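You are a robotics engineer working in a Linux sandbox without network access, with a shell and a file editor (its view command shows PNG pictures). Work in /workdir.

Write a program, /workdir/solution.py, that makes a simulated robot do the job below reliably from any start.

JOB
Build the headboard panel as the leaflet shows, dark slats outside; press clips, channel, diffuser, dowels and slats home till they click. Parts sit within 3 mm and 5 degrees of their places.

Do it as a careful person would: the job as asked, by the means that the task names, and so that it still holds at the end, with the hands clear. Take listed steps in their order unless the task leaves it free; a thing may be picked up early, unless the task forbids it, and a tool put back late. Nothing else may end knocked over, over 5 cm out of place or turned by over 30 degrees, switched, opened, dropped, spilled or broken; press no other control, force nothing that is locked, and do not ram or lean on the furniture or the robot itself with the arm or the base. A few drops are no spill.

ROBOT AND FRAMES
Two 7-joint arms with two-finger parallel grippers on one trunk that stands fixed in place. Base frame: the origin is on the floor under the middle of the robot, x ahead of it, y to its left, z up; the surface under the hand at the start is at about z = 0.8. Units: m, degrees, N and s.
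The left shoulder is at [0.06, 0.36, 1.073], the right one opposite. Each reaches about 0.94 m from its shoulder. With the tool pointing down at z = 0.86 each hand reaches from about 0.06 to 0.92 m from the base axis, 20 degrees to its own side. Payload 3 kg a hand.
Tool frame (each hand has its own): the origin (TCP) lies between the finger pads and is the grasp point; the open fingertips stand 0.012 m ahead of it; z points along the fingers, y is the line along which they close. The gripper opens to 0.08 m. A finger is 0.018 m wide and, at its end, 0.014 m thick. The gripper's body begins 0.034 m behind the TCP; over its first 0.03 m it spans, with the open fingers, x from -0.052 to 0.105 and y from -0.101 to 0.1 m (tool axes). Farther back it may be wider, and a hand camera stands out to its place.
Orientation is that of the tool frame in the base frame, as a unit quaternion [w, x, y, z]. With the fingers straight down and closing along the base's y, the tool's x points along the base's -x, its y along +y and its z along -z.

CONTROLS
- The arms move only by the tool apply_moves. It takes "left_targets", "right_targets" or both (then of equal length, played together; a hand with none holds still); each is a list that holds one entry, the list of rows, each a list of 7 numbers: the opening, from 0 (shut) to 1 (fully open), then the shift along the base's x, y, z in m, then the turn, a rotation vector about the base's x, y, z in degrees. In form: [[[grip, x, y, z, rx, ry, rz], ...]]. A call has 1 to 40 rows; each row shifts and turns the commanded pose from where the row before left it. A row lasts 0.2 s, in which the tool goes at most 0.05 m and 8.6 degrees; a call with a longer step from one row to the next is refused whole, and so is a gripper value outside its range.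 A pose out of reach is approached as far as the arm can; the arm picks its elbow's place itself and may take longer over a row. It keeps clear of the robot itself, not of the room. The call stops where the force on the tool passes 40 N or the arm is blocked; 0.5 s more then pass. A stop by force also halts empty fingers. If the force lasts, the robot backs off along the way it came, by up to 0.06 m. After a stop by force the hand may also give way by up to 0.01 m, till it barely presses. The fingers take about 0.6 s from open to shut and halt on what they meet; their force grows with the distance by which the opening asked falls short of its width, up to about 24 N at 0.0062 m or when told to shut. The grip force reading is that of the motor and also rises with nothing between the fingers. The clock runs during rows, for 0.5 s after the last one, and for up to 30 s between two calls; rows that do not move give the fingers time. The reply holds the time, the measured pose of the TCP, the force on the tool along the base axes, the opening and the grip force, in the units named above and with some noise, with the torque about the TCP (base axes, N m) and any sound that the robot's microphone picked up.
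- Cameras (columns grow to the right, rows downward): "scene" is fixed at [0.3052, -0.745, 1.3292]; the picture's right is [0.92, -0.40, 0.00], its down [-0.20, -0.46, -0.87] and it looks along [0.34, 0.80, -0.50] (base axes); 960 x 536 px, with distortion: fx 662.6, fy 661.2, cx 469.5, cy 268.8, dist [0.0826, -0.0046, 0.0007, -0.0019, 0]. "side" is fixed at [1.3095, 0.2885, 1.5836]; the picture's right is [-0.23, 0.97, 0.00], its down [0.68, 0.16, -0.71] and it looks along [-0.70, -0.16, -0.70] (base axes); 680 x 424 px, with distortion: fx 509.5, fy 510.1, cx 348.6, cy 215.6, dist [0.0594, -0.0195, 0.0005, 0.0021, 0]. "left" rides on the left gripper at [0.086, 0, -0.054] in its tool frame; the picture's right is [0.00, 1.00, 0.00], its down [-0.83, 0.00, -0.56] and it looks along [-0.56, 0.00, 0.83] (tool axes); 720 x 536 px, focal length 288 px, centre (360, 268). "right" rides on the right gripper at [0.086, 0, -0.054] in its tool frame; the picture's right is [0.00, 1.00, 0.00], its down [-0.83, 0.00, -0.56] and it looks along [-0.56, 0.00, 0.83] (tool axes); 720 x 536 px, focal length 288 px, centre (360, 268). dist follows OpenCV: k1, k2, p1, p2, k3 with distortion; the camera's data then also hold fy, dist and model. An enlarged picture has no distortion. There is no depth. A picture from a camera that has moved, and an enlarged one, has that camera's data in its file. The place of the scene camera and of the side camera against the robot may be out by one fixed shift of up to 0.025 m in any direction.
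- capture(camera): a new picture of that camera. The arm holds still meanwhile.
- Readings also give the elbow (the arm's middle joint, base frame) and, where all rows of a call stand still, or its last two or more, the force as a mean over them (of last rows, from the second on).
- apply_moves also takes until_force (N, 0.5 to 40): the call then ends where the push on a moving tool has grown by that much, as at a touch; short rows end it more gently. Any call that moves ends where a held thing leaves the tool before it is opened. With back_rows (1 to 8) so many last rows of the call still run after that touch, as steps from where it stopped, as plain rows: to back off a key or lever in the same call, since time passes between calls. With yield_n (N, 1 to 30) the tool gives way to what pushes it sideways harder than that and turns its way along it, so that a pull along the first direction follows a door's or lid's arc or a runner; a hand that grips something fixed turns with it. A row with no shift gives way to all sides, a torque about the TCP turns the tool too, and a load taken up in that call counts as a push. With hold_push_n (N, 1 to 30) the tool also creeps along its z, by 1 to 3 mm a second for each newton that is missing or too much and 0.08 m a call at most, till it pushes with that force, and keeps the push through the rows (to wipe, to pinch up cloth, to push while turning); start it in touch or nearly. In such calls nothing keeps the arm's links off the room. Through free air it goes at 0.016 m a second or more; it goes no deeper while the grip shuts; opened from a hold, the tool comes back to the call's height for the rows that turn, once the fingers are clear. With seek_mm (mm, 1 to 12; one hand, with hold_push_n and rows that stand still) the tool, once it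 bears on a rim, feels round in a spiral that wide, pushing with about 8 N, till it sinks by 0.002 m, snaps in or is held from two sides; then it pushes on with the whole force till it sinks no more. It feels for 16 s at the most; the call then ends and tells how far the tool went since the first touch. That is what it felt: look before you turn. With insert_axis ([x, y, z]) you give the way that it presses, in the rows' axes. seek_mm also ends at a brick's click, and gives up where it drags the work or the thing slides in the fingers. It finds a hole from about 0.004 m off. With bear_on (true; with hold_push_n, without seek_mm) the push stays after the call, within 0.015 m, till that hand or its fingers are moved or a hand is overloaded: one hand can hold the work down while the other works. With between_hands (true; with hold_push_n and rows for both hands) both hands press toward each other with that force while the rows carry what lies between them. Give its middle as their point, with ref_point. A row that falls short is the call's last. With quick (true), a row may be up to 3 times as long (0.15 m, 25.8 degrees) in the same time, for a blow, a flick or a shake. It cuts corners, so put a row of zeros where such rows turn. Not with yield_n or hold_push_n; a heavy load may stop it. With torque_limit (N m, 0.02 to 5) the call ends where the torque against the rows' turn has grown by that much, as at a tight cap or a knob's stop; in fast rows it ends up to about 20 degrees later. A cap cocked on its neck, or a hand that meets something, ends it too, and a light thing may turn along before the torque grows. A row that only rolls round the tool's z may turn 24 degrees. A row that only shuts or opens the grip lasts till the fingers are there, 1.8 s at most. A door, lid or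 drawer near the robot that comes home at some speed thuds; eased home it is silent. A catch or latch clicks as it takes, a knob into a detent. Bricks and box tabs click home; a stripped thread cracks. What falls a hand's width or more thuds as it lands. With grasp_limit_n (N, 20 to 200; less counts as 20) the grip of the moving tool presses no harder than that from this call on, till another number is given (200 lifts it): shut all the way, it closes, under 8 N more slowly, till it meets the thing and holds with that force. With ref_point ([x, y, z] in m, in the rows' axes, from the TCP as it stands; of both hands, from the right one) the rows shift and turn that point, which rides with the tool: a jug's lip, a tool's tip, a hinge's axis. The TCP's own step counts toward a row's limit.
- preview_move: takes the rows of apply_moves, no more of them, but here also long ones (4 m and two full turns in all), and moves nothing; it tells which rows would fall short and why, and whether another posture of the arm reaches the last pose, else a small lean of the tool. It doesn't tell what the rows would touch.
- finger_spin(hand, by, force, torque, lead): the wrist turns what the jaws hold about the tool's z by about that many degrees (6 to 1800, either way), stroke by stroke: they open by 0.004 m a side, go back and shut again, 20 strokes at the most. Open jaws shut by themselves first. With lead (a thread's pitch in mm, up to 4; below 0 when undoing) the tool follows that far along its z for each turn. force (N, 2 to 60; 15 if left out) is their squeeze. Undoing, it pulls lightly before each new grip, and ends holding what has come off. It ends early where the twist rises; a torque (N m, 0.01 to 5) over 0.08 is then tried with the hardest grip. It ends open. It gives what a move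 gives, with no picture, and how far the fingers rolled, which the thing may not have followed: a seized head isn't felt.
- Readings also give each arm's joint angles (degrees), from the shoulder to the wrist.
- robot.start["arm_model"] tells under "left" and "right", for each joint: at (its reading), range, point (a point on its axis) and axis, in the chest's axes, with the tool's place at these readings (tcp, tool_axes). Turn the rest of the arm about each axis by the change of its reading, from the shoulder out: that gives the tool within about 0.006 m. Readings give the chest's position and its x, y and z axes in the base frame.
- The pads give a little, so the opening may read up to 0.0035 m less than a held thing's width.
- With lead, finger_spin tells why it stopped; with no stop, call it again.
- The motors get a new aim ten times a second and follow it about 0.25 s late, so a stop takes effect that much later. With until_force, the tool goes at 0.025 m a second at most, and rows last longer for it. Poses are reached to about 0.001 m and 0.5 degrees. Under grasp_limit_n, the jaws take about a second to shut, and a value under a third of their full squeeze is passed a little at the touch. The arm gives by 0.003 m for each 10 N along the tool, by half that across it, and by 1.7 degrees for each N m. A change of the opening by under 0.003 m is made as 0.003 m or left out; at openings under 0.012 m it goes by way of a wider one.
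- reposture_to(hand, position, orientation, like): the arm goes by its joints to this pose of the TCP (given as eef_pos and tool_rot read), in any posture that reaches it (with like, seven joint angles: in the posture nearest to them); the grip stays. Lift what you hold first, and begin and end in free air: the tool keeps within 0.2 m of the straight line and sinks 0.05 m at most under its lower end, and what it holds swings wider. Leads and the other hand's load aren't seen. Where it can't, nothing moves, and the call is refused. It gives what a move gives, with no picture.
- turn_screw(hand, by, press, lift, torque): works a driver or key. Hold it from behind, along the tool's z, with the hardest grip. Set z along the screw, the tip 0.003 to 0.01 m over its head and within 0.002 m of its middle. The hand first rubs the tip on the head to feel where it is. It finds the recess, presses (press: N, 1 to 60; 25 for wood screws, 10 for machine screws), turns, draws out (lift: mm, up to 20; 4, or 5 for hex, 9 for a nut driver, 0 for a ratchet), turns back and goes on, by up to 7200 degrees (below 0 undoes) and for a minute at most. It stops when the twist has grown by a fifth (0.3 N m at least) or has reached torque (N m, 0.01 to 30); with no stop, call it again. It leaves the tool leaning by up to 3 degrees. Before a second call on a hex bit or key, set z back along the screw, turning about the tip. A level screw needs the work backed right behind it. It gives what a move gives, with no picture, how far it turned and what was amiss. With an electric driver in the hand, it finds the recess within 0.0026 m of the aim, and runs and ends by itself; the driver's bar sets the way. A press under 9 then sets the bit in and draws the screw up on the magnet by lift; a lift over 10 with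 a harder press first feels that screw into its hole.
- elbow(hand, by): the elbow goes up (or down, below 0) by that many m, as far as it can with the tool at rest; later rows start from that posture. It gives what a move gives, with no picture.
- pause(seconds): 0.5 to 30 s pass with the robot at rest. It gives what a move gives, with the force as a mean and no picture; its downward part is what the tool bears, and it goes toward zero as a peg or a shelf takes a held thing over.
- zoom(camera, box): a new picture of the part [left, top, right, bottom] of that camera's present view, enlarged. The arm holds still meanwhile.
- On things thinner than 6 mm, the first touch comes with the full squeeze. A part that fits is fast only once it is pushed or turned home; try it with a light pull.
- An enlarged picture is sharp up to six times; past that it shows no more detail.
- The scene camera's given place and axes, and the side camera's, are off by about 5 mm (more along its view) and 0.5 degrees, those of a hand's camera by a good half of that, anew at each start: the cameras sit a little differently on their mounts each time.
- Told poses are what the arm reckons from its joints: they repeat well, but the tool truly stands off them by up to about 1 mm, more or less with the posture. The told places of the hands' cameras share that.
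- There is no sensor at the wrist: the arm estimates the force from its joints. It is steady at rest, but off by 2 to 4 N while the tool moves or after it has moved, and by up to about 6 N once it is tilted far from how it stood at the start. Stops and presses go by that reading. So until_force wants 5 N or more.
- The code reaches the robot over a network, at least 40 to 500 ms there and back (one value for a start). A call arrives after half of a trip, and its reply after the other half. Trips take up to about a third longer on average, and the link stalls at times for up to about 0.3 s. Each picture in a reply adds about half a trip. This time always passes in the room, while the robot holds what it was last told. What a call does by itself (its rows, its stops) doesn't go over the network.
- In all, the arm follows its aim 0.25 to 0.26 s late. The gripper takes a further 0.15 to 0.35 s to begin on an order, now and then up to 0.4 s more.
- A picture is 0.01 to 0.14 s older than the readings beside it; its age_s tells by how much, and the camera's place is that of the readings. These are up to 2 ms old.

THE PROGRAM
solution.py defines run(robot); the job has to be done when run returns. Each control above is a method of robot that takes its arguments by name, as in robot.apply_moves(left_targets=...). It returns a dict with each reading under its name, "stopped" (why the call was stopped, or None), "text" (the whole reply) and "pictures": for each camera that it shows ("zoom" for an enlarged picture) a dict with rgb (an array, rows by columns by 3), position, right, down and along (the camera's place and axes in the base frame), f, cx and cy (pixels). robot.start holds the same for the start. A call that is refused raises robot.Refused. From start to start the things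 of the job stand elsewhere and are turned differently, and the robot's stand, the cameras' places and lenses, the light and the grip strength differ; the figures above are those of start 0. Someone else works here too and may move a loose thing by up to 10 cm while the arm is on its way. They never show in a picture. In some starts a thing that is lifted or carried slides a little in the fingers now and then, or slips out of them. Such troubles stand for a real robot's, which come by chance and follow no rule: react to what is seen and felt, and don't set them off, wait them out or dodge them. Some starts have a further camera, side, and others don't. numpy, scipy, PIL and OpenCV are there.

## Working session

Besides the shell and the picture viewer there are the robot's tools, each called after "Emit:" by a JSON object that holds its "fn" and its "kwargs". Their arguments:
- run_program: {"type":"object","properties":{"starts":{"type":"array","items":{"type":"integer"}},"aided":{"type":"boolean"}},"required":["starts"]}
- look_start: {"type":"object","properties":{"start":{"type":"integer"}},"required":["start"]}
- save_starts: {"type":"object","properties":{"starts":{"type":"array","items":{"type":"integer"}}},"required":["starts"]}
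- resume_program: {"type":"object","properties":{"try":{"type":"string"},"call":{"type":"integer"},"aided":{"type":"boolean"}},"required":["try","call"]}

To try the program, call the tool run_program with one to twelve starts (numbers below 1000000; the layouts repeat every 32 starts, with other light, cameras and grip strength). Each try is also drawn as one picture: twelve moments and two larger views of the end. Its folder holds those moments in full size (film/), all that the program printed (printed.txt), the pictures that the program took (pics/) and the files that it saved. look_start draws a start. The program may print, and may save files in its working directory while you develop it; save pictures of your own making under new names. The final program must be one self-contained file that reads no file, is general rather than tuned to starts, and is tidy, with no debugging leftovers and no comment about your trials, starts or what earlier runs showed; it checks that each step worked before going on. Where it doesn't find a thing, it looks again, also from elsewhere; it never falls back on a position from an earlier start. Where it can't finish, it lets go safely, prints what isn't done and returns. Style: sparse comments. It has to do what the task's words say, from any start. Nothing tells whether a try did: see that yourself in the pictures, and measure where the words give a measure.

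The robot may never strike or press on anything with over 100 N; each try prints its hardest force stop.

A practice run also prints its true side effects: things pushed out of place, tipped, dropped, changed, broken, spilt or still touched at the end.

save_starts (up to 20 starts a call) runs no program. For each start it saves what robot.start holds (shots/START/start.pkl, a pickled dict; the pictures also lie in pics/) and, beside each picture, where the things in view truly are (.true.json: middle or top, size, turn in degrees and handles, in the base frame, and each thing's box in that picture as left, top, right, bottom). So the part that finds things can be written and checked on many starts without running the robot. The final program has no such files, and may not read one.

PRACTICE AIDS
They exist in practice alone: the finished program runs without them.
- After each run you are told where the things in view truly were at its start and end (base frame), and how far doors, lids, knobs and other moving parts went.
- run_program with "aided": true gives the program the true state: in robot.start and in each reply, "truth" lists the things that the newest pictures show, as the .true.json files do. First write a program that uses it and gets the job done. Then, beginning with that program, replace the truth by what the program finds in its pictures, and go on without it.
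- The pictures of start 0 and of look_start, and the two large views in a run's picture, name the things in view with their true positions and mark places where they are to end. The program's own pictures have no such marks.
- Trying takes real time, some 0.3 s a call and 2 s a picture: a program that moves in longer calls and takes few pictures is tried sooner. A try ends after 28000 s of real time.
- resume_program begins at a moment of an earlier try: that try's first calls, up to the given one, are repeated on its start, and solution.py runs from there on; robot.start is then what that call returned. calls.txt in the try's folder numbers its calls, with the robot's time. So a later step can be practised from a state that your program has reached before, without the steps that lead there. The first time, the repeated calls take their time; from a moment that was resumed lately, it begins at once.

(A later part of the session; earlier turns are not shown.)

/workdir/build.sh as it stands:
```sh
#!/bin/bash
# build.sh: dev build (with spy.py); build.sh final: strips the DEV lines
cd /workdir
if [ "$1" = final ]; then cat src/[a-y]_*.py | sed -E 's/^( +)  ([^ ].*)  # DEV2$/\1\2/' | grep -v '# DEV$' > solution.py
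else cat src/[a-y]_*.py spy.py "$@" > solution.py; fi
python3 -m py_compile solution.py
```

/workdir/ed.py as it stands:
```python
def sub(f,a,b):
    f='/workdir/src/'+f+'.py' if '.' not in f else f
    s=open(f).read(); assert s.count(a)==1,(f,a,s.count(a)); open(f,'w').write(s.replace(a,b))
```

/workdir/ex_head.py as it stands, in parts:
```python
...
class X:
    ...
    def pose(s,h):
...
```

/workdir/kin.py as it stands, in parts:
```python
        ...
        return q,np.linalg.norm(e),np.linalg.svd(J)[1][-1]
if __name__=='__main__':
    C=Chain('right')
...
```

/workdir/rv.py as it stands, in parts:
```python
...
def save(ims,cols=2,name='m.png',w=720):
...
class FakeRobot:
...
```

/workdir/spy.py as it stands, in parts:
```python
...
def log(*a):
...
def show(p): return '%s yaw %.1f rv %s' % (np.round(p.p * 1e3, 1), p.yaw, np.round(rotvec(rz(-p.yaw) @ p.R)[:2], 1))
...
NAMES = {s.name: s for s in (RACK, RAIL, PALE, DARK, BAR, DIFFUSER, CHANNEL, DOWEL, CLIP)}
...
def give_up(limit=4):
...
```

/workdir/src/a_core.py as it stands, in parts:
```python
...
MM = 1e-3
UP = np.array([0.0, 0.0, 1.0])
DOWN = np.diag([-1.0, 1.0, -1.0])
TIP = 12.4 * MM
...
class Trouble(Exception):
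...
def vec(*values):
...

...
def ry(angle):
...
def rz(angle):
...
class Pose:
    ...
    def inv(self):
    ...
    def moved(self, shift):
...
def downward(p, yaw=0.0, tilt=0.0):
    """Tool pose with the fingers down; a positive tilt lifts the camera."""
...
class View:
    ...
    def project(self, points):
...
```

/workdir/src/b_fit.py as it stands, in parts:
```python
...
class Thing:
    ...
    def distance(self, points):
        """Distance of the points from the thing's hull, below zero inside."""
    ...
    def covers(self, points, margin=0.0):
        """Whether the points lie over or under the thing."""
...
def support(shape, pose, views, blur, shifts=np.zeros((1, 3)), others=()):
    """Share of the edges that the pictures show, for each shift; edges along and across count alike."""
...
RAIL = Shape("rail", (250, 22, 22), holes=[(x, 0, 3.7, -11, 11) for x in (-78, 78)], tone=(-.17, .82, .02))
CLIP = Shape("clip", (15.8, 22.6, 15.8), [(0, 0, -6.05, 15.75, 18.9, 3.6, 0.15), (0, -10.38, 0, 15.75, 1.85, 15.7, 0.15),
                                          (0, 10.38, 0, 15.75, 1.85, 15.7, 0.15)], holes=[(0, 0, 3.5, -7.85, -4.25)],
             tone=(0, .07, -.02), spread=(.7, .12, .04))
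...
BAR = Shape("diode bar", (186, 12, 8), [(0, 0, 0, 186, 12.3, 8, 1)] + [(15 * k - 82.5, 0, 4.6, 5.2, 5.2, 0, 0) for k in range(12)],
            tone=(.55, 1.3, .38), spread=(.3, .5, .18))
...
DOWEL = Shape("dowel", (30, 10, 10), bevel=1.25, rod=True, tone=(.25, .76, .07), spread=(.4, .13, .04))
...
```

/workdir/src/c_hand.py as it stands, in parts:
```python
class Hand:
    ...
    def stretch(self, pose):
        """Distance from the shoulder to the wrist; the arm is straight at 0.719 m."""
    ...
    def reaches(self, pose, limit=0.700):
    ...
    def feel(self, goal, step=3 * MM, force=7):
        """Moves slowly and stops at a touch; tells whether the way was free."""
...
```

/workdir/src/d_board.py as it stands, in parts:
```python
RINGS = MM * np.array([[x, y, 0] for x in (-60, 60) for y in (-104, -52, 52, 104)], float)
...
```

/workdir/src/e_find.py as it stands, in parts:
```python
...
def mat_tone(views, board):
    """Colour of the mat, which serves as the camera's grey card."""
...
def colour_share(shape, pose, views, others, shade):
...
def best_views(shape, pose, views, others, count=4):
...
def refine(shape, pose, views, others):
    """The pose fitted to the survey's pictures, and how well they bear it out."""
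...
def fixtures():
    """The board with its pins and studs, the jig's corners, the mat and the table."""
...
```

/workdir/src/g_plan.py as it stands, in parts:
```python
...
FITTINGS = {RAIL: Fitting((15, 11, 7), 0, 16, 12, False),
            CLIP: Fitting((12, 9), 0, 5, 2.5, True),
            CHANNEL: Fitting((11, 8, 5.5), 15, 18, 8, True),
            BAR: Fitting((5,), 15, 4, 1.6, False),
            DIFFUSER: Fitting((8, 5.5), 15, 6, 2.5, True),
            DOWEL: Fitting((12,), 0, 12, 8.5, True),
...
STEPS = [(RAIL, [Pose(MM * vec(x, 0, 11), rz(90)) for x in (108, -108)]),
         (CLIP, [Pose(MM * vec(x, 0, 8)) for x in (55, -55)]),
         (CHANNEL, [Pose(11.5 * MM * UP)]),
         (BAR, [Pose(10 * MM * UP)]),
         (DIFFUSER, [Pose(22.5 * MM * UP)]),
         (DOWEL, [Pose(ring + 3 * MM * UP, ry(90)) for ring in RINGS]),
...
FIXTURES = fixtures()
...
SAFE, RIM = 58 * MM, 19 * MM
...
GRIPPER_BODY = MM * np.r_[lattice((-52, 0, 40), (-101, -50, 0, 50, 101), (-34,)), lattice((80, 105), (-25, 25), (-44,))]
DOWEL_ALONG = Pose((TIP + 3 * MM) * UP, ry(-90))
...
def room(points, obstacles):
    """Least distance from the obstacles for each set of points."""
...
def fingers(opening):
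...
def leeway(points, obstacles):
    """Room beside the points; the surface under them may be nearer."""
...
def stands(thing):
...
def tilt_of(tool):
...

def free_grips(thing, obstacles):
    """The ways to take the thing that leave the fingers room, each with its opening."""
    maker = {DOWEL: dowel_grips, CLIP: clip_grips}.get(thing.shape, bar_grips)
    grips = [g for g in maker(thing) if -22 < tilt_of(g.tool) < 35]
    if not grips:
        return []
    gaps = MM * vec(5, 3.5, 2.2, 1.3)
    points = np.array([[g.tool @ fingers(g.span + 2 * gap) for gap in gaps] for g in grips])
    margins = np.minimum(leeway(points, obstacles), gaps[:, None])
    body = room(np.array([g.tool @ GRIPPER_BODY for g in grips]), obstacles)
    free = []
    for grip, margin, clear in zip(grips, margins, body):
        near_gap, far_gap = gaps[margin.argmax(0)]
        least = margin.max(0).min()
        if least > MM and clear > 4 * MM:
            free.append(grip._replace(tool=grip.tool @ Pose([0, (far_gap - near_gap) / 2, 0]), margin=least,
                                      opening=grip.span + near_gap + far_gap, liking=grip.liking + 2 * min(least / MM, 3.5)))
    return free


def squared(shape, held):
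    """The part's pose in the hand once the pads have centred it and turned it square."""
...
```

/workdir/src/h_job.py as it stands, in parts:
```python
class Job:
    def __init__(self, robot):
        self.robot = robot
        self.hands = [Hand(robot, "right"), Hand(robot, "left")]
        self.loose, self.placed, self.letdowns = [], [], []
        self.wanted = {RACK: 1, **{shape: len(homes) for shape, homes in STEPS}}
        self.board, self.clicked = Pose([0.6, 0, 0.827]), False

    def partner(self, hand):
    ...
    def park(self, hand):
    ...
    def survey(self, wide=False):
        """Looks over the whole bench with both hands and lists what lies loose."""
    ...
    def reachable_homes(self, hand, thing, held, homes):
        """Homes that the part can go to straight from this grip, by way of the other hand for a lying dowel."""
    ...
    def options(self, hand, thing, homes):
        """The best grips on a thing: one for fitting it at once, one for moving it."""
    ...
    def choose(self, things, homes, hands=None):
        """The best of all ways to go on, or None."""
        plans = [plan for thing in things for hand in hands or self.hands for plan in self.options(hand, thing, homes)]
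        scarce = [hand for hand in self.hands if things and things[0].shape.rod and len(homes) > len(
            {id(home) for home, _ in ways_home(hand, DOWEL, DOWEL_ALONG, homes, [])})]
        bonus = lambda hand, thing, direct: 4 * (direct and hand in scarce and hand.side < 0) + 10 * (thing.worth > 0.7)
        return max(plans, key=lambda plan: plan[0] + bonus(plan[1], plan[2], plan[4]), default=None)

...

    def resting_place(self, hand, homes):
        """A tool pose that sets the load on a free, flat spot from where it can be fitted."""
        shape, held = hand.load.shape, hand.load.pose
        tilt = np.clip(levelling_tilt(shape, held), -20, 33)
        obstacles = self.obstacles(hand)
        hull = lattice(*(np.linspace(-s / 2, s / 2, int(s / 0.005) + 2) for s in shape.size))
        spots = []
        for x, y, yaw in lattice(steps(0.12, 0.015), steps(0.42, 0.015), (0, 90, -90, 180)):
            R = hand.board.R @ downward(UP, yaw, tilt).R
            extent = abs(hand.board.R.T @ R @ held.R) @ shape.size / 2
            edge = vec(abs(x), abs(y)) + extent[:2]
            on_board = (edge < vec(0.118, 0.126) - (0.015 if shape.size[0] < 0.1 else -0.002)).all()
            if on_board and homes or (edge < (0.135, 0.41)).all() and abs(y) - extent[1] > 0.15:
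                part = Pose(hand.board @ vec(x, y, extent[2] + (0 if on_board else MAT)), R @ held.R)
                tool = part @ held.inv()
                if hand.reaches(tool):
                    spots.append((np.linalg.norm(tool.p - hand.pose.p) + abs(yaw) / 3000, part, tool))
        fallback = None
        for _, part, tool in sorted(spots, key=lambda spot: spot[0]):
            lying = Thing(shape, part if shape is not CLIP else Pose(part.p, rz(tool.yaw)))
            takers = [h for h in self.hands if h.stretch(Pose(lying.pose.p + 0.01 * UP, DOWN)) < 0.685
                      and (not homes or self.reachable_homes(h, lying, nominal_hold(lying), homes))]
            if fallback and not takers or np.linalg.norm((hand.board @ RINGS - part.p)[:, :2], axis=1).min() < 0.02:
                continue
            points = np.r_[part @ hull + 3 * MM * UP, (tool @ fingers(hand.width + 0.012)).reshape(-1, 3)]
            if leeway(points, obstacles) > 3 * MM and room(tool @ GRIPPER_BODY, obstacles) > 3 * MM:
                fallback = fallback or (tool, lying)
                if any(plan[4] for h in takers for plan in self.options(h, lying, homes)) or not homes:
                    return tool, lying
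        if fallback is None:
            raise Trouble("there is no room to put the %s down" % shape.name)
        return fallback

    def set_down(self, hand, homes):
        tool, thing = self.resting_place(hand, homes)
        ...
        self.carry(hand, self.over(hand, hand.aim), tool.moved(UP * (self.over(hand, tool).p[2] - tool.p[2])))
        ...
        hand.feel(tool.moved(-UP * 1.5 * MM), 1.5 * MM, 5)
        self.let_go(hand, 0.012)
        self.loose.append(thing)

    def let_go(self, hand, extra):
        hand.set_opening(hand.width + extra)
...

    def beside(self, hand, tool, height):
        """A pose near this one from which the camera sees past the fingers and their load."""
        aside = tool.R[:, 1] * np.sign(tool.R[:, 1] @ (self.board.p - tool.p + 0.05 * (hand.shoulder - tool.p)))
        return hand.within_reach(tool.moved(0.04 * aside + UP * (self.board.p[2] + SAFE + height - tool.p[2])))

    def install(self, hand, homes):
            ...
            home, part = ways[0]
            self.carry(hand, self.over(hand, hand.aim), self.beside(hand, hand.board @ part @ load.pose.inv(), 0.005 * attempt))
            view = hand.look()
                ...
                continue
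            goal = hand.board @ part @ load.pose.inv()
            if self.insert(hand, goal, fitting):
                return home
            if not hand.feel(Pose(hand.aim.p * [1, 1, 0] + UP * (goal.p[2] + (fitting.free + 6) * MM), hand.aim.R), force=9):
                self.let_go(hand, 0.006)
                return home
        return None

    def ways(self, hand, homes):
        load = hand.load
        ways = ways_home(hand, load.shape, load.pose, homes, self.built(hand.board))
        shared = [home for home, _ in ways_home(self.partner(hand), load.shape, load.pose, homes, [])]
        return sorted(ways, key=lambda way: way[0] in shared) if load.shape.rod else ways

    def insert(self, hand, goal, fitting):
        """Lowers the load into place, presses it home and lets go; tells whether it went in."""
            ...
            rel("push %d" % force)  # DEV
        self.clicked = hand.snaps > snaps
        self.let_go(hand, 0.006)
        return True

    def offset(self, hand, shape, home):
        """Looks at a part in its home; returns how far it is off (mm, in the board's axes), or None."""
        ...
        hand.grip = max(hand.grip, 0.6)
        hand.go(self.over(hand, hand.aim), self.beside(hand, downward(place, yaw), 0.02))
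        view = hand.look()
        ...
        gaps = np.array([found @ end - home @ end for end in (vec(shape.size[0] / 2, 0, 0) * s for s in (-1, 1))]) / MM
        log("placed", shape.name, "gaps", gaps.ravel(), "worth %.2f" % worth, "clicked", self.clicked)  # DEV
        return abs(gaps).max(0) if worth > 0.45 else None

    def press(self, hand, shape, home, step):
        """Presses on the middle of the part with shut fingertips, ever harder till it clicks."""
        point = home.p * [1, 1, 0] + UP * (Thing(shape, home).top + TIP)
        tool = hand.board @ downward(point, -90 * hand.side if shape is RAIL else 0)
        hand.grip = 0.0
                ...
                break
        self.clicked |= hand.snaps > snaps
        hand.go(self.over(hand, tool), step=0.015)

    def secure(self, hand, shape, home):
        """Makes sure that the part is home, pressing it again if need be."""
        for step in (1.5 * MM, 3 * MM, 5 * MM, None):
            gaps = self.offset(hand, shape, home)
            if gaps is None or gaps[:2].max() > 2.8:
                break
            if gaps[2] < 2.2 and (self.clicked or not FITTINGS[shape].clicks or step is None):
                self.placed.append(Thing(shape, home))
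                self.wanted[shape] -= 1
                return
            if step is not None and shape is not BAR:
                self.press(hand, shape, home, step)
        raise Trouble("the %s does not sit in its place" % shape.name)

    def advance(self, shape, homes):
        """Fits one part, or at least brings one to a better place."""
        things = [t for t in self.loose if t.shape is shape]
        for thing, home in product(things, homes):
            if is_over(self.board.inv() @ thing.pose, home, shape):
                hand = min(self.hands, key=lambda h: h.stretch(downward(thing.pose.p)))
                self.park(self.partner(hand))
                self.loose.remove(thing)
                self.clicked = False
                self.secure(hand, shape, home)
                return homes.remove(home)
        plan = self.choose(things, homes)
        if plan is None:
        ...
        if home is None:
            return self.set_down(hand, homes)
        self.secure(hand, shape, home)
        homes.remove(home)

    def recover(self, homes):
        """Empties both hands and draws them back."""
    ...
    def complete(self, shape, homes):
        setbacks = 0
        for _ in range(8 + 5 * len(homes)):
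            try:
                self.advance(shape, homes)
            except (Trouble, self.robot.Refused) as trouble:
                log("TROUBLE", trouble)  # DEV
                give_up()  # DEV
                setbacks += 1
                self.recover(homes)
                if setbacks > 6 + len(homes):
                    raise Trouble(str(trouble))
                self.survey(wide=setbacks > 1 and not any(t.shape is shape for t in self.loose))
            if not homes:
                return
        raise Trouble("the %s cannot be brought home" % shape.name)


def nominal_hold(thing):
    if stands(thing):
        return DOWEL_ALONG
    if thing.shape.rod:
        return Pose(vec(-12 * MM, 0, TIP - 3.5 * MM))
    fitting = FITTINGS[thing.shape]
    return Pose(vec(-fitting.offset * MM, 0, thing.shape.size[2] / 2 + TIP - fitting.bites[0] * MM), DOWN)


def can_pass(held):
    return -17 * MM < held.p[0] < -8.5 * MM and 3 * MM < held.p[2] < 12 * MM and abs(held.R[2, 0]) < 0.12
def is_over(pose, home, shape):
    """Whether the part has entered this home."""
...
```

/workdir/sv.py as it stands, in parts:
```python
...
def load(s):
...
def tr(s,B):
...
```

```bash
cd /workdir && cat > /tmp/e1.py <<'EOF'
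import sys; sys.path.insert(0,'/workdir')
from ed import sub
sub('h_job','''        self.board, self.clicked = Pose([0.6, 0, 0.827]), False
''','''        self.board, self.tried, self.felt_home = Pose([0.6, 0, 0.827]), None, False
''')
sub('h_job','''        fallback = None
        for _, part, tool in sorted(spots, key=lambda spot: spot[0]):
            lying = Thing(shape, part if shape is not CLIP else Pose(part.p, rz(tool.yaw)))
            takers = [h for h in self.hands if h.stretch(Pose(lying.pose.p + 0.01 * UP, DOWN)) < 0.685
                      and (not homes or self.reachable_homes(h, lying, nominal_hold(lying), homes))]
            if fallback and not takers or np.linalg.norm((hand.board @ RINGS - part.p)[:, :2], axis=1).min() < 0.02:
                continue
            points = np.r_[part @ hull + 3 * MM * UP, (tool @ fingers(hand.width + 0.012)).reshape(-1, 3)]
            if leeway(points, obstacles) > 3 * MM and room(tool @ GRIPPER_BODY, obstacles) > 3 * MM:
                fallback = fallback or (tool, lying)
                if any(plan[4] for h in takers for plan in self.options(h, lying, homes)) or not homes:
                    return tool, lying
''','''        fallback = holds = None
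        for _, part, tool in sorted(spots, key=lambda spot: spot[0]):
            lying = Thing(shape, part if shape is not CLIP else Pose(part.p, rz(tool.yaw)))
            holds = self.useful_holds(lying, homes) if holds is None else holds
            takers = {h for h, grip in holds if h.reaches(lying.pose @ grip, 0.695)}
            if fallback and not takers or np.linalg.norm((hand.board @ RINGS - part.p)[:, :2], axis=1).min() < 0.02:
                continue
            points = np.r_[part @ hull + 3 * MM * UP, (tool @ fingers(hand.width + 0.012)).reshape(-1, 3) + 1.5 * MM * UP]
            if leeway(points, obstacles) > 3 * MM and room(tool @ GRIPPER_BODY, obstacles) > 3 * MM:
                fallback = fallback or (tool, lying)
                if not holds or any(plan[4] for h in takers for plan in self.options(h, lying, homes)):
                    return tool, lying
''')
sub('h_job','''    def resting_place(self, hand, homes):
''','''    def useful_holds(self, thing, homes):
        """Hands and tool poses, in the thing's frame, from which it can be fitted."""
        tools = [thing.pose.inv() @ grip.tool for grip in all_grips(thing) if grip.ready and grip.liking > -3.9]
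        return [(hand, tool) for hand, tool in product(self.hands, tools)
                if self.reachable_homes(hand, thing, squared(thing.shape, tool.inv()), homes)]

    def resting_place(self, hand, homes):
''')
sub('g_plan','''def free_grips(thing, obstacles):
    """The ways to take the thing that leave the fingers room, each with its opening."""
    maker = {DOWEL: dowel_grips, CLIP: clip_grips}.get(thing.shape, bar_grips)
    grips = [g for g in maker(thing) if -22 < tilt_of(g.tool) < 35]
''','''def all_grips(thing):
    maker = {DOWEL: dowel_grips, CLIP: clip_grips}.get(thing.shape, bar_grips)
    return [g for g in maker(thing) if -22 < tilt_of(g.tool) < 35]


def free_grips(thing, obstacles):
    """The ways to take the thing that leave the fingers room, each with its opening."""
    grips = all_grips(thing)
''')
sub('h_job','''def nominal_hold(thing):
    if stands(thing):
        return DOWEL_ALONG
    if thing.shape.rod:
        return Pose(vec(-12 * MM, 0, TIP - 3.5 * MM))
    fitting = FITTINGS[thing.shape]
    return Pose(vec(-fitting.offset * MM, 0, thing.shape.size[2] / 2 + TIP - fitting.bites[0] * MM), DOWN)


''','')
sub('h_job','''            goal = hand.board @ part @ load.pose.inv()
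            if self.insert(hand, goal, fitting):
                return home
            if not hand.feel(Pose(hand.aim.p * [1, 1, 0] + UP * (goal.p[2] + (fitting.free + 6) * MM), hand.aim.R), force=9):
                self.let_go(hand, 0.006)
                return home
        return None
''','''            goal = hand.board @ part @ load.pose.inv()
            if load.shape is BAR:
                goal.p[2] = hand.board.p[2] + RIM + TIP
            self.tried, self.felt_home = (hand, home), False
            if self.insert(hand, goal, fitting):
                return home
            height = (hand.pose.p[2] - goal.p[2]) / MM
            freed = hand.feel(hand.aim.moved(UP * max(fitting.free + 6 - height, 6) * MM), force=9)
            if height > fitting.free + 3:
                raise Trouble("something is in the way of the " + load.shape.name)
            if not freed:
                self.let_go(hand, 0.006)
                return home
        return None
''')
sub('h_job','''        self.clicked = hand.snaps > snaps
        self.let_go(hand, 0.006)
''','''        self.felt_home = hand.snaps > snaps or not fitting.clicks and height() < 1.6
        self.let_go(hand, 0.006)
''')
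sub('h_job','''    def beside(self, hand, tool, height):
        """A pose near this one from which the camera sees past the fingers and their load."""
        aside = tool.R[:, 1] * np.sign(''','''    def beside(self, hand, tool, height, side=1):
        """A pose near this one from which the camera sees past the fingers and their load."""
        aside = side * tool.R[:, 1] * np.sign(''')
sub('h_job','''self.beside(hand, hand.board @ part @ load.pose.inv(), 0.005 * attempt))''','''self.beside(hand, hand.board @ part @ load.pose.inv(), 0, (-1) ** attempt))''')
sub('h_job','''    def offset(self, hand, shape, home):''','''    def offset(self, hand, shape, home, side):''')
sub('h_job','''self.beside(hand, downward(place, yaw), 0.02))''','''self.beside(hand, downward(place, yaw), 0.02, side))''')
sub('h_job','''"clicked", self.clicked)''','''"felt", self.felt_home)''')
sub('h_job','''        point = home.p * [1, 1, 0] + UP * (Thing(shape, home).top + TIP)
''','''        point = home.p * [1, 1, 0] + vec(0, 0.05 * hand.side * (shape is RAIL), Thing(shape, home).top + TIP)
''')
sub('h_job','''        self.clicked |= hand.snaps > snaps
''','''        self.felt_home |= hand.snaps > snaps
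''')
sub('h_job','''    def secure(self, hand, shape, home):
        """Makes sure that the part is home, pressing it again if need be."""
        for step in (1.5 * MM, 3 * MM, 5 * MM, None):
            gaps = self.offset(hand, shape, home)
            if gaps is None or gaps[:2].max() > 2.8:
                break
            if gaps[2] < 2.2 and (self.clicked or not FITTINGS[shape].clicks or step is None):
                self.placed.append(Thing(shape, home))
                self.wanted[shape] -= 1
                return
            if step is not None and shape is not BAR:
                self.press(hand, shape, home, step)
        raise Trouble("the %s does not sit in its place" % shape.name)
''','''    def secure(self, hand, shape, home, homes):
        """Makes sure that the part is home, pressing it again if need be, and ticks that home off."""
        self.tried, clicks = None, FITTINGS[shape].clicks
        for step in (1.5 * MM, 3 * MM, 5 * MM, None):
            gaps = self.offset(hand, shape, home, 1)
            if gaps is None or gaps[:2].max() > 2.8:
                gaps = self.offset(hand, shape, home, -1)
            if gaps is None and self.felt_home:
                break
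            if gaps is None or gaps[:2].max() > 2.8 or gaps[2] > 2.2 and (step is None or shape is BAR):
                raise Trouble("the %s does not sit in its place" % shape.name)
            if gaps[2] <= 2.2 and (self.felt_home or not clicks or step is None):
                break
            self.press(hand, shape, home, step)
        if clicks and not self.felt_home:
            print("One %s is in its place and was pressed hard, but no click was heard." % shape.name)
        self.placed.append(Thing(shape, home))
        self.wanted[shape] -= 1
        homes.remove(home)
''')
sub('h_job','''        things = [t for t in self.loose if t.shape is shape]
        for thing, home in product(things, homes):
            if is_over(self.board.inv() @ thing.pose, home, shape):
                hand = min(self.hands, key=lambda h: h.stretch(downward(thing.pose.p)))
                self.park(self.partner(hand))
                self.loose.remove(thing)
                self.clicked = False
                self.secure(hand, shape, home)
                return homes.remove(home)
        plan''','''        things = [t for t in self.loose if t.shape is shape]
        for thing, home in product(things, homes):
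            if is_over(self.board.inv() @ thing.pose, home, shape):
                hand = min(self.hands, key=lambda h: h.stretch(downward(thing.pose.p)))
                self.park(self.partner(hand))
                self.loose.remove(thing)
                self.felt_home = False
                return self.secure(hand, shape, home, homes)
        plan''')
sub('h_job','''            return self.set_down(hand, homes)
        self.secure(hand, shape, home)
        homes.remove(home)
''','''            self.set_down(hand, homes)
        else:
            self.secure(hand, shape, home, homes)
''')
sub('h_job','''        self.let_go(hand, 0.012)
        self.loose.append(thing)
''','''        self.let_go(hand, 0.012)
        self.loose.append(thing)
        self.tried = None
''')
sub('h_job','''        setbacks = 0
        for _ in range(8 + 5 * len(homes)):
            try:
                self.advance(shape, homes)
            except (Trouble, self.robot.Refused) as trouble:
                log("TROUBLE", trouble)  # DEV
                give_up()  # DEV
                setbacks += 1
                self.recover(homes)
                if setbacks > 6 + len(homes):
                    raise Trouble(str(trouble))
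                self.survey(wide=setbacks > 1 and not any(t.shape is shape for t in self.loose))
            if not homes:
                return
''','''        setbacks, stale = 0, False
        for _ in range(10 + 6 * len(homes)):
            try:
                if self.tried:
                    self.secure(self.tried[0], shape, self.tried[1], homes)
                elif stale:
                    self.survey(wide=setbacks > 1 and not any(t.shape is shape for t in self.loose))
                    stale = False
                else:
                    self.advance(shape, homes)
            except (Trouble, self.robot.Refused) as trouble:
                log("TROUBLE", trouble)  # DEV
                give_up()  # DEV
                setbacks, stale = setbacks + 1, True
                self.recover(homes)
                if setbacks > 6 + len(homes):
                    raise Trouble(str(trouble))
            if not homes:
                return
''')
sub('h_job','''        bonus = lambda hand, thing, direct: 4 * (direct and hand in scarce and hand.side < 0) + 10 * (thing.worth > 0.7)
''','''        on_board = [t for t in things if FIXTURES[0].covers(self.board.inv() @ t.pose.p)]
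        bonus = lambda hand, thing, direct: (4 * (direct and hand in scarce and hand.side < 0) + 10 * (thing.worth > 0.7)
                                             + 8 * (thing in on_board))
''')
EOF
python3 /tmp/e1.py && ./build.sh && ls /tmp/all*.pkl | wc -l && cat tf.py sv.py
```

```text
16
from sv import *
import time
I=Pose([0,0,0]); SH={'rail':RAIL,'bar':BAR,'light':CHANNEL,'diffuser':DIFFUSER,'dowel':DOWEL,'pale':PALE,'clip':CLIP}
W_={RACK:1,RAIL:2,PALE:2,DARK:2,BAR:1,DIFFUSER:1,DOWEL:8,CHANNEL:1,CLIP:2}
ims=[]
for s in map(int,sys.argv[1:]):
    V,B=load(s); T=[(SH[[k for k in SH if k in x[0].split()][0]],)+x[1:] for x in tr(s,B)]; t=time.time()
    h=len(V)//2
    for W in (V[:h],V[h:]):
        n=mat_tone(W,I)
        for v in W: v.neutral=n
    things=find_loose(V,I,fixtures(),W_); line=''
    for sh in W_:
        g=[x for x in things if x.shape is sh]
        line+='%s %s%s '%(sh.name[:4],'%.2f'%min([x.worth for x in g]+[1]),'' if len(g)==W_[sh] else '(N%d)'%len(g))
    for sh,p,*_ in T:
        e=min([np.linalg.norm(x.pose.p-p) for x in things if x.shape is sh]+[1])
        if e>.0035: line+='ERR %s %.0f '%(sh.name,e*1e3)
    print(s,line,'%.0fs'%(time.time()-t),flush=True)
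    pickle.dump([(t.shape.name,t.pose.p,t.pose.R) for t in things],open('/tmp/all%d.pkl'%s,'wb'))
    for x in things:
        if x.shape is CLIP:
            v=best_views(CLIP,x.pose,V,[])[0]; u=v.project(x.pose.p)[0].astype(int)
            im=cv2.resize(cv2.copyMakeBorder(v.rgb,40,40,40,40,0)[u[1]+5:u[1]+75,u[0]+5:u[0]+75],None,fx=3,fy=3,interpolation=cv2.INTER_CUBIC)
            for q in (v.project(visible_edges(CLIP,x.pose,v)[0])[0]-u+35.5)*3: cv2.circle(im,(int(q[0]),int(q[1])),1,(255,0,255),-1)
            cv2.putText(im,'%.2f up %.2f'%(x.worth,x.pose.R[2,2]),(3,15),0,.5,(255,255,0)); ims.append(im)
montage(ims,8,'/tmp/m%d.png'%s,200)
from dev import *
def load(s):
    d=sorted(glob.glob('/workdir/runs/*_start%d'%s))[0]
    D=pickle.load(open(d+'/D.pkl','rb')); C=pickle.load(open(d+'/calib.pkl','rb'))
    B={'left':Pose(*C[0][2:]),'right':Pose(*C[1][2:])}
    V=[]
    for x in D:
        v=unpack(x); b=B[x['hand']].inv(); v.tool=b@v.tool; v.camera=b@v.camera; V.append(v)
    return V,B
def tr(s,B):
    out=[]
    b=Pose((B['left'].p+B['right'].p)/2)
    for t in truth(s%32):
        out.append((t['name'],vec(*t['centre'])-b.p,t['yaw'],t['size']))
    return out
```

```bash
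cd /workdir && cat > /tmp/e2.py <<'EOF'
import sys; sys.path.insert(0,'/workdir')
from ed import sub
sub('h_job','''        self.tried, clicks = None, FITTINGS[shape].clicks
''','''        self.tried, clicks = (hand, home), FITTINGS[shape].clicks
''')
sub('h_job','''(step is None or shape is BAR):
''','''(step is None or shape is BAR):
                self.tried = None
''')
sub('h_job','''        self.wanted[shape] -= 1
        homes.remove(home)
''','''        self.wanted[shape] -= 1
        self.tried = None
        homes.remove(home)
''')
EOF
python3 /tmp/e2.py && ./build.sh
cat > dry.py <<'EOF'
from rv import *
import time
def dry(s):
    C=pickle.load(open(sorted(glob.glob('/workdir/runs/*_start%d'%s))[0]+'/calib.pkl','rb'))
    job=Job(FakeRobot()); job.board=Pose(*C[0][2:])
    for h in job.hands: h.board=job.board
    job.loose=[Thing(NAMES[n],job.board@Pose(p,R)) for n,p,R in pickle.load(open('/tmp/all%d.pkl'%s,'rb'))]
    line='%d (%.2f %.2f) '%(s,*job.board.p[:2]); t0=time.time()
    for shape,hs in STEPS:
        homes=list(hs); line+=' | '+shape.name[:4]
        for it in range(6+2*len(hs)):
            if not homes: break
            plan=job.choose([t for t in job.loose if t.shape is shape],homes)
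            if plan is None: line+=' NOGRIP(%d)'%len(homes); break
            _,h,t,g,direct=plan
            line+=' '+h.name[0]+('%.1f'%(g.margin/MM) if g.margin<3*MM else '')
            job.loose.remove(t); h.load=Thing(shape,squared(shape,g.tool.inv()@t.pose)); h.pose=h.aim=g.tool; h.width=g.width
            if direct:
                if shape.rod and not stands(t):
                    h.load=None; h=job.partner(h); h.load=Thing(shape,DOWEL_ALONG)
                w=job.ways(h,homes)
                homes.remove(w[0][0]); job.placed.append(Thing(shape,w[0][0]))
            else:
                try: tool,lying=job.resting_place(h,homes)
                except Trouble as e: line+=' NOROOM'; break
                job.loose.append(lying); line+='>'+str(np.round((job.board.inv()@lying.pose.p)[:2]/MM).astype(int).tolist()).replace(' ','')
            h.load=None
        else: line+=' LOOP'
        for hm in homes: job.placed.append(Thing(shape,hm))
    print(line,'%.0fs'%(time.time()-t0),flush=True)
for s in map(int,sys.argv[1:]): dry(s)
EOF
(python3 dry.py 32 33 34 35 36 37 38 39 > /tmp/d1.txt 2>&1 &) ; python3 dry.py 40 41 42 43 44 45 46 47 > /tmp/d2.txt 2>&1; sleep 5; cat /tmp/d1.txt /tmp/d2.txt
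```

```text
32 (0.69 0.05)  | rail r r>[0,0] l | clip r r>[-120,-195] l | chan r | diod r | diff r | dowe l l l l l2.8>[-75,210] l NOGRIP(3) | pale l l | dark l l 20s
33 (0.69 -0.05)  | rail r r | clip r r | chan r | diod r | diff r | dowe r l l l l2.1 l1.5 l>[-75,375] l NOGRIP(1) | pale l l | dark l l 23s
34 (0.54 0.00)  | rail r r | clip r r>[-120,-330] r | chan r | diod r | diff r | dowe l l l l l l2.1>[-75,360] l NOGRIP(2) | pale l l | dark l l 19s
35 (0.69 0.10)  | rail r r>[0,0] l | clip r r>[-120,-180] l | chan r | diod r | diff r | dowe l l l l l>[-60,75] r l>[-30,-60] r l>[-60,75] r l>[-60,75] r | pale l l | dark l l 30s
36 (0.69 -0.10)  | rail r r | clip r r>[-120,-210] r | chan r | diod r | diff r | dowe l l l l l l>[-75,330] l>[-75,330] l>[-75,330] l>[-75,330] l>[-75,330] l>[-75,330] l>[-75,330] l>[-75,330] l>[-75,330] l>[-75,330] l>[-75,330] l>[-75,330] l>[-75,330] l>[-75,330] l>[-75,330] l>[-75,330] l>[-75,330] LOOP | pale l l | dark l l>[-30,270] r 56s
37 (0.59 -0.05)  | rail r r | clip r r>[-105,-330] r | chan r | diod r | diff r | dowe l l l l2.9>[-75,300] l l>[-75,225] l l l1.3>[-60,165] l NOGRIP(1) | pale l l | dark l l 22s
38 (0.69 -0.00)  | rail r r | clip r r>[-120,-195] r | chan r | diod r | diff r | dowe r l l l l l1.2 l>[-75,330] l>[-75,330] l>[-75,330] l>[-75,330] l>[-75,330] l>[-75,330] l>[-75,330] l>[-75,330] l>[-75,330] l>[-75,330] l>[-75,330] l>[-75,330] l>[-75,330] l>[-75,330] l>[-75,330] l>[-75,330] LOOP | pale l l | dark l l 39s
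39 (0.49 -0.05)  | rail r r | clip r r | chan r | diod r | diff r | dowe l l l l l l2.2 r2.5 r1.3 | pale l l | dark l l 20s
40 (0.64 -0.05)  | rail r r | clip r r | chan r | diod r | diff r | dowe l l l l l1.8 l>[-75,270] l l NOGRIP(1) | pale l l | dark l l 31s
41 (0.69 -0.05)  | rail r r | clip r r | chan NOGRIP(1) | diod NOGRIP(1) | diff r | dowe r l l l l l>[-75,375] l>[-75,375] l>[-75,375] l>[-75,375] l>[-75,375] l>[-75,375] l>[-75,375] l>[-75,375] l>[-75,375] l>[-75,375] l>[-75,375] l>[-75,375] l>[-75,375] l>[-75,375] l>[-75,375] l>[-75,375] l>[-75,375] LOOP | pale l l | dark l l 52s
42 (0.54 0.10)  | rail r r | clip r r | chan r | diod r | diff r | dowe l l l l l r l2.2 l>[-75,225] l | pale l l | dark l l 19s
43 (0.49 0.05)  | rail r r | clip r r2.4>[-90,-195] r | chan r | diod r | diff r | dowe l l l l r r>[-45,-75] r NOGRIP(2) | pale l l | dark l l 20s
44 (0.54 0.00)  | rail r r | clip r r | chan r | diod r | diff r | dowe l l l l l>[-75,390] l r>[-120,-195] r l>[-30,60] l NOGRIP(1) | pale l l | dark l l 26s
45 (0.64 0.05)  | rail r r | clip r r | chan r | diod r | diff r | dowe r l l l l>[-75,330] l>[-75,330] l>[-75,330] l>[-75,330] l>[-75,330] l>[-75,330] l>[-75,330] l>[-75,330] l>[-75,330] l>[-75,330] l>[-75,330] l>[-75,330] l>[-75,330] l>[-75,330] l>[-75,330] l>[-75,330] l>[-75,330] l>[-75,330] LOOP | pale l l2.8 | dark l l 70s
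46 (0.64 -0.05)  | rail r r | clip r r | chan r | diod r | diff r | dowe l l l l2.4 l>[-75,180] r NOGRIP(3) | pale l l | dark l l 22s
47 (0.64 0.05)  | rail r r | clip r r | chan r | diod r | diff r | dowe r l l l l2.2 l2.1 l>[-75,210] l NOGRIP(1) | pale l l | dark l l 18s
```

```bash
cd /workdir && cat > lay.py <<'EOF'
from rv import *
def draw(things,mark=(),lo=(-170,100),hi=(220,520),k=1.0):
    im=np.full((int((hi[0]-lo[0])*k),int((hi[1]-lo[1])*k),3),255,np.uint8)
    px=lambda P:np.int32(np.c_[hi[1]-P[:,1]*1e3,hi[0]-P[:,0]*1e3]*k*16)
    for t in things:
        if t.shape.name=='table': continue
        H=cv2.convexHull(px(t.pose@t.shape.corners))
        c={'mat':(200,220,200),'dowel':(220,120,0),'rack':(0,0,255),'board':(160,160,160),'jig':(0,0,0)}.get(t.shape.name,(120,80,40))
        if t in mark: c=(255,0,0)
        if t.shape.name in('mat','dowel','board'): cv2.fillConvexPoly(im,H,c,cv2.LINE_AA,4)
        else: cv2.polylines(im,[H],True,c,1,cv2.LINE_AA,4)
    for t in things:
        if t.shape is DOWEL: cv2.putText(im,'%.0f'%(t.pose.p[2]*1e3)+('' if abs(t.pose.R[2,0])<.05 else '/%.0f'%np.degrees(np.arcsin(abs(t.pose.R[2,0])))),tuple((px(t.pose.p[None])[0]//16+[8,0]).tolist()),0,.35,(0,0,0))
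    return im
if __name__=='__main__':
    ims=[]
    for s in map(int,sys.argv[1:]):
        C=pickle.load(open(sorted(glob.glob('/workdir/runs/*_start%d'%s))[0]+'/calib.pkl','rb'))
        job=Job(FakeRobot()); job.board=Pose(*C[0][2:])
        for h in job.hands: h.board=job.board
        L=[Thing(NAMES[n],Pose(p,R)) for n,p,R in pickle.load(open('/tmp/all%d.pkl'%s,'rb'))]
        job.loose=[Thing(t.shape,job.board@t.pose) for t in L]
        bad=[l for l,t in zip(L,job.loose) if t.shape is DOWEL and not any(job.options(h,t,STEPS[5][1]) for h in job.hands)]
        im=draw([FIXTURES[1],FIXTURES[0]]+FIXTURES[2:]+L,bad); cv2.putText(im,'%d %.2f %.2f'%(s,*job.board.p[:2]),(5,15),0,.5,(0,0,0)); ims.append(im)
    save(ims,4,'m.png',420)
EOF
python3 lay.py $(seq 32 47)
```

```text
(no output)
```

View /workdir/m.png

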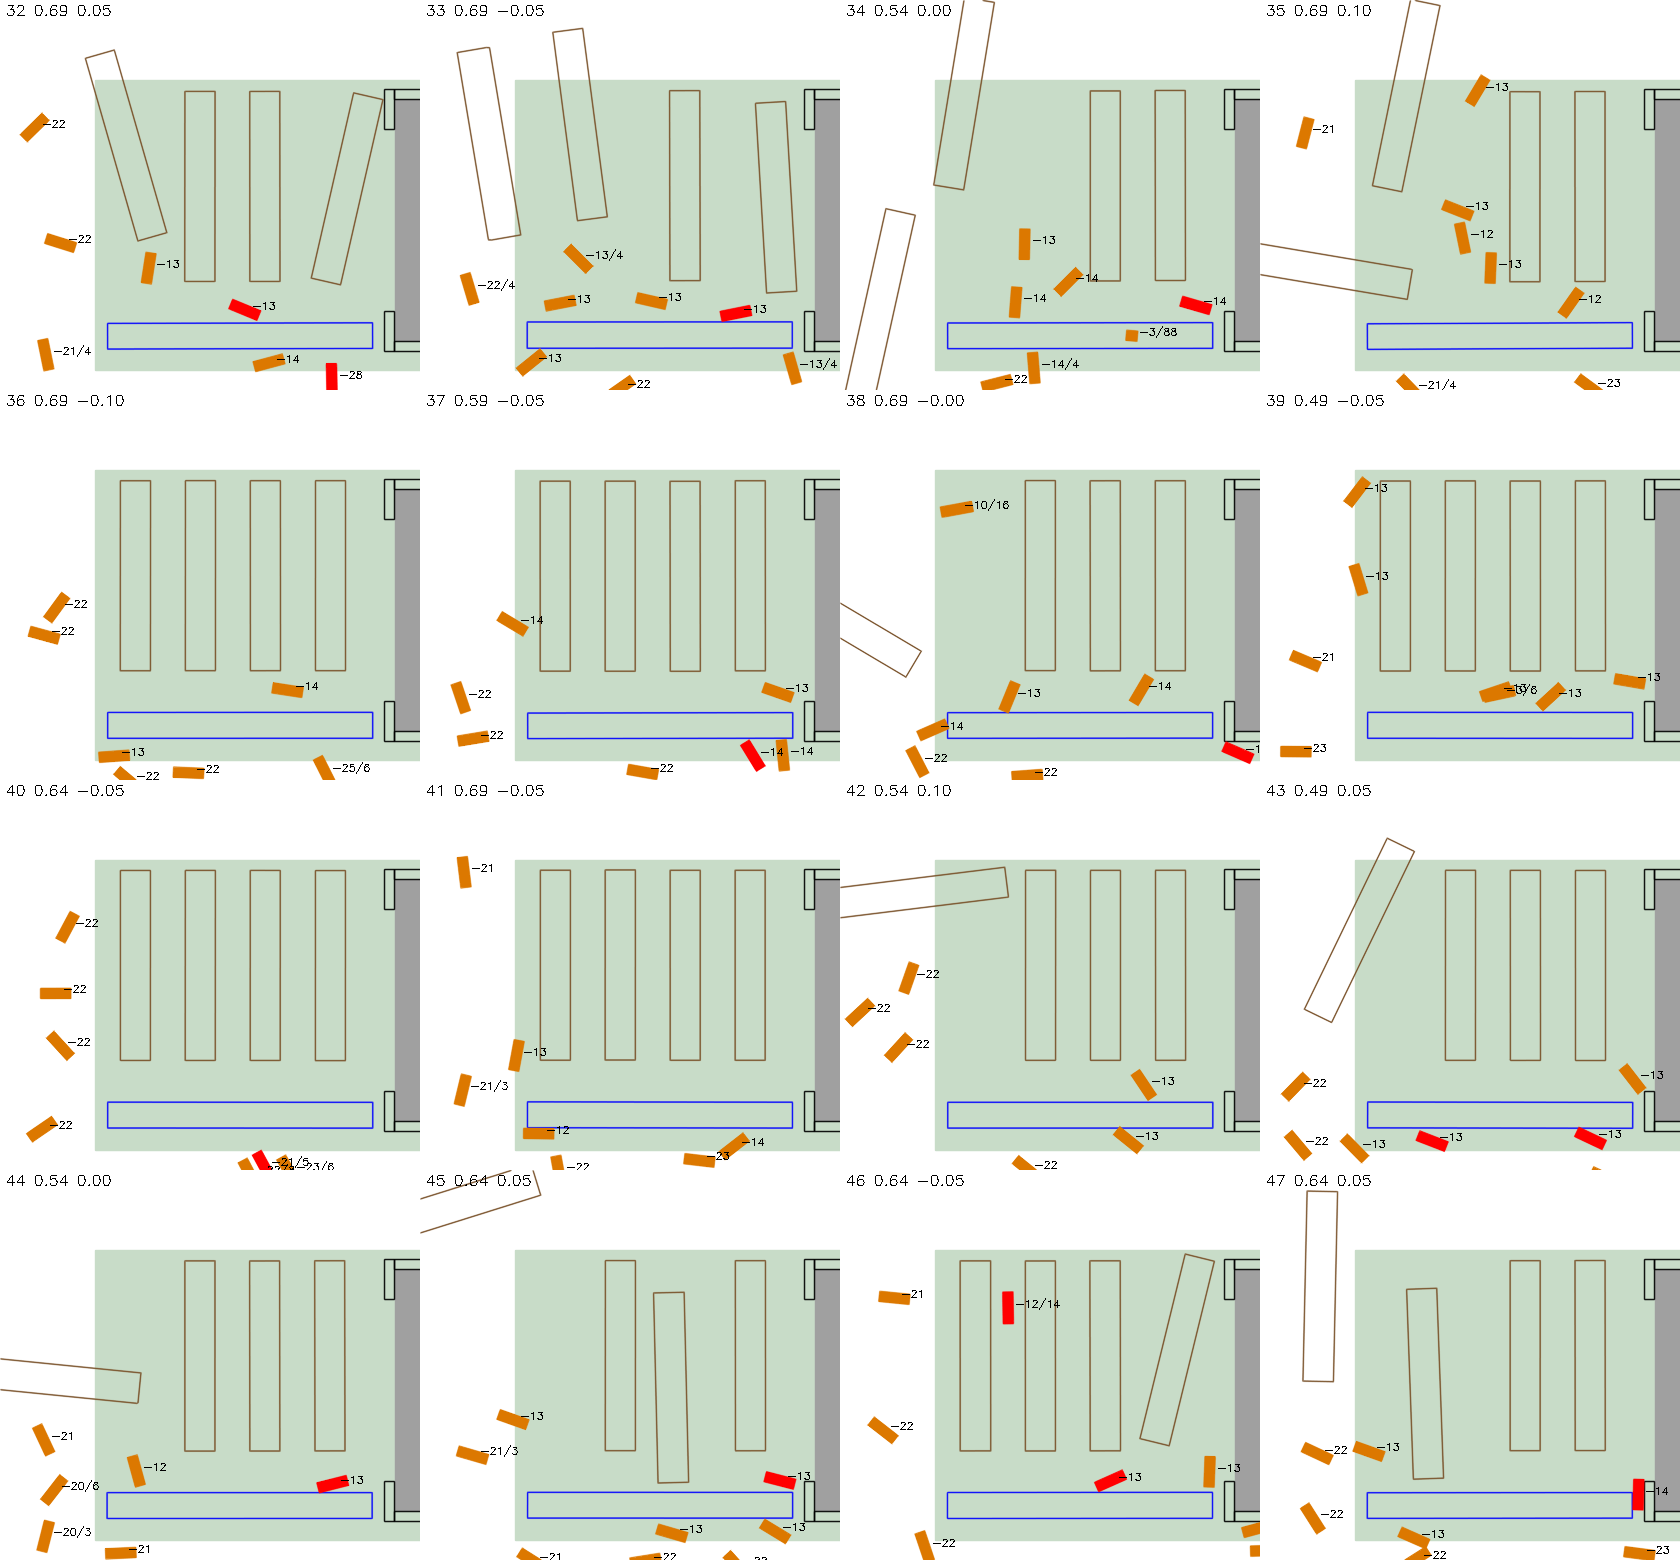

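```bash
cd /workdir && (python3 tf.py 32 33 34 35 36 37 38 39 > /tmp/t1.txt 2>&1 &) ; python3 tf.py 40 41 42 43 44 45 46 47 > /tmp/t2.txt 2>&1; sleep 15; cat /tmp/t1.txt /tmp/t2.txt
```

```text
32 rack 0.96 rail 0.86 pale 0.91 dark 0.87 diod 0.81 diff 0.85 dowe 0.75(N7) chan 0.84 clip 0.75 ERR dowel 63  30s
33 rack 0.95 rail 0.86 pale 0.86 dark 0.86 diod 0.81 diff 0.77 dowe 0.73 chan 0.76 clip 0.76 ERR diffuser 7  21s
34 rack 0.93 rail 0.88 pale 0.87 dark 0.90 diod 0.83 diff 0.87 dowe 0.79(N6) chan 0.82 clip 0.78 ERR dowel 72 ERR dowel 100  13s
35 rack 0.94 rail 0.87 pale 0.87 dark 0.88 diod 0.82 diff 0.86 dowe 0.72 chan 0.83 clip 0.70 ERR clip 12  39s
36 rack 0.96 rail 0.88 pale 0.94 dark 0.89 diod 0.82 diff 0.82 dowe 0.76 chan 0.80 clip 0.73 ERR diffuser 7 ERR dowel 88  19s
37 rack 0.96 rail 0.88 pale 0.93 dark 0.89 diod 0.85 diff 0.86 dowe 0.75(N7) chan 0.82 clip 0.63 ERR clip 7 ERR dowel 240  41s
40 rack 0.96 rail 0.87 pale 0.94 dark 0.89 diod 0.82 diff 0.86 dowe 0.77 chan 0.82 clip 0.76  19s
41 rack 0.96 rail 0.87 pale 0.93 dark 0.88 diod 0.83 diff 0.86 dowe 0.72 chan 0.82 clip 0.78  20s
42 rack 0.96 rail 0.88 pale 0.87 dark 0.87 diod 0.81 diff 0.82 dowe 0.71 chan 0.82 clip 0.75  20s
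43 rack 0.96 rail 0.87 pale 0.89 dark 0.88 diod 0.82 diff 0.76 dowe 0.76 chan 0.81 clip 0.73 ERR diffuser 6  17s
44 rack 0.96 rail 0.89 pale 0.92 dark 0.88 diod 0.83 diff 0.87 dowe 0.76 chan 0.80 clip 0.74  16s
45 rack 0.96 rail 0.88 pale 0.86 dark 0.88 diod 0.84 diff 0.88 dowe 0.75 chan 0.83 clip 0.79  10s
46 rack 0.95 rail 0.87 pale 0.93 dark 0.87 diod 0.82 diff 0.80 dowe 0.75 chan 0.82 clip 0.76  37s
47 rack 0.96 rail 0.90 pale 0.90 dark 0.87 diod 0.84 diff 0.87 dowe 0.77 chan 0.82 clip 0.79  10s
```

```bash
cd /workdir; tail -2 /tmp/t1.txt; cat > /tmp/miss.py <<'EOF'
import sys; sys.path.insert(0,'/workdir')
from sv import *
from rv import save
I=Pose([0,0,0]); ims=[]
for s in map(int,sys.argv[1:]):
    V,B=load(s); T=[x for x in tr(s,B) if 'dowel' in x[0]]
    h=len(V)//2
    for W in (V[:h],V[h:]):
        n=mat_tone(W,I)
        for v in W: v.neutral=n
    L=[Thing(NAMES[n],Pose(p,R)) for n,p,R in pickle.load(open('/tmp/all%d.pkl'%s,'rb'))]
    for n,p,yaw,size in T:
        if min(np.linalg.norm(t.pose.p-p) for t in L if t.shape is DOWEL)>.004:
            others=fixtures()+[t for t in L if t.shape is not DOWEL]
            print(s,p*1e3,yaw,size)
            g=Pose(p,rz(yaw)) if size[2]<.02 else Pose(p,ry(90))
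            for gg in (g,Pose(p,rz(yaw+90))):
                q,w=refine(DOWEL,gg,V,others); print('   ',show(q),w, support(DOWEL,q,best_views(DOWEL,q,V,others),MM,others=others), colour_share(DOWEL,q,best_views(DOWEL,q,V,others),others,.3), [ (t.shape.name) for t in others if np.mean(t.distance(q@(np.linspace(-.012,.012,9)[:,None]*vec(1,0,0)))<.002)>.3])
            for v in best_views(DOWEL,g,V,others)[:2]:
                u=v.project(p)[0].astype(int)
                ims.append(cv2.resize(cv2.copyMakeBorder(v.rgb,60,60,60,60,0)[u[1]+10:u[1]+110,u[0]+10:u[0]+110],None,fx=3,fy=3,interpolation=cv2.INTER_CUBIC))
save(ims,5,'m.png',300)
EOF
python3 /tmp/miss.py 32 34 36 37 38 39
```

```text
38 rack 0.96 rail 0.89 pale 0.87 dark 0.88 diod 0.84 diff 0.87 dowe 0.73 chan 0.83 clip 0.73  15s
39 rack 0.96 rail 0.88 pale 0.93 dark 0.88 diod 0.84 diff 0.86 dowe 0.64 chan 0.81 clip 0.76 ERR dowel 191  18s
32 [-157.98  190.1   -15.73] 143.0 [0.01, 0.01, 0.03]
    [-151.   189.   -25.1] yaw -98.3 rv [-73.9  64.4] 0.4638731817484867 [0.4] 0.58133274 ['mat', 'table']
    [-159.1  191.8  -22. ] yaw -129.2 rv [-0.  0.] 0.21762643194253983 [0.25] 0.40541536 []
34 [-115.05  228.97   -3.56] -90.0 [0.01, 0.01, 0.03]
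    [-115.3  229.5   -3.6] yaw 77.8 rv [64.8 71. ] 0.701058275698141 [0.7] 0.7841487 ['rack']
    [-113.6  230.1   -6. ] yaw 1.0 rv [-0.2 -3.6] 0.4917151701998586 [0.49] 0.738579 ['rack']
34 [-172.05  115.97  -22.56] 1.0 [0.01, 0.01, 0.03]
    [-172.   116.   -22.6] yaw 0.0 rv [ 0. 90.] 0.0 [0.54] 0.9379506 ['table']
    [-172.   116.   -22.6] yaw 91.0 rv [0. 0.] 0.0 [0.83] 0.95323485 []
36 [-159.91  196.06  -17.27] 150.0 [0.01, 0.01, 0.03]
    [-154.8  201.1  -25. ] yaw 138.9 rv [109.2  35.8] 0.4668977769636353 [0.48] 0.734912 ['table']
    [-156.8  195.9  -12.7] yaw -130.3 rv [ 0.  -0.6] 0.3334406757331164 [0.42] 0.5115797 []
37 [-171.61  -81.63  -22.5 ] 116.0 [0.01, 0.01, 0.03]
    [-171.6  -81.6  -22.5] yaw 0.0 rv [ 0. 90.] 0.0 [0.1] 0.7298766 ['table']
    [-171.6  -81.6  -22.5] yaw -154.0 rv [0. 0.] 0.0 [0.77] 0.9217238 []
39 [-155.2   -21.03  -15.18] -156.0 [0.01, 0.01, 0.03]
    [-149.2  -23.3  -21.7] yaw 172.1 rv [124.2  13.1] 0.2984719726049725 [0.32] 0.74997145 ['mat', 'table']
    [-154.5  -15.5  -11.7] yaw -61.0 rv [0.  7.8] 0.27209047419673116 [0.3] 0.58018225 []
```

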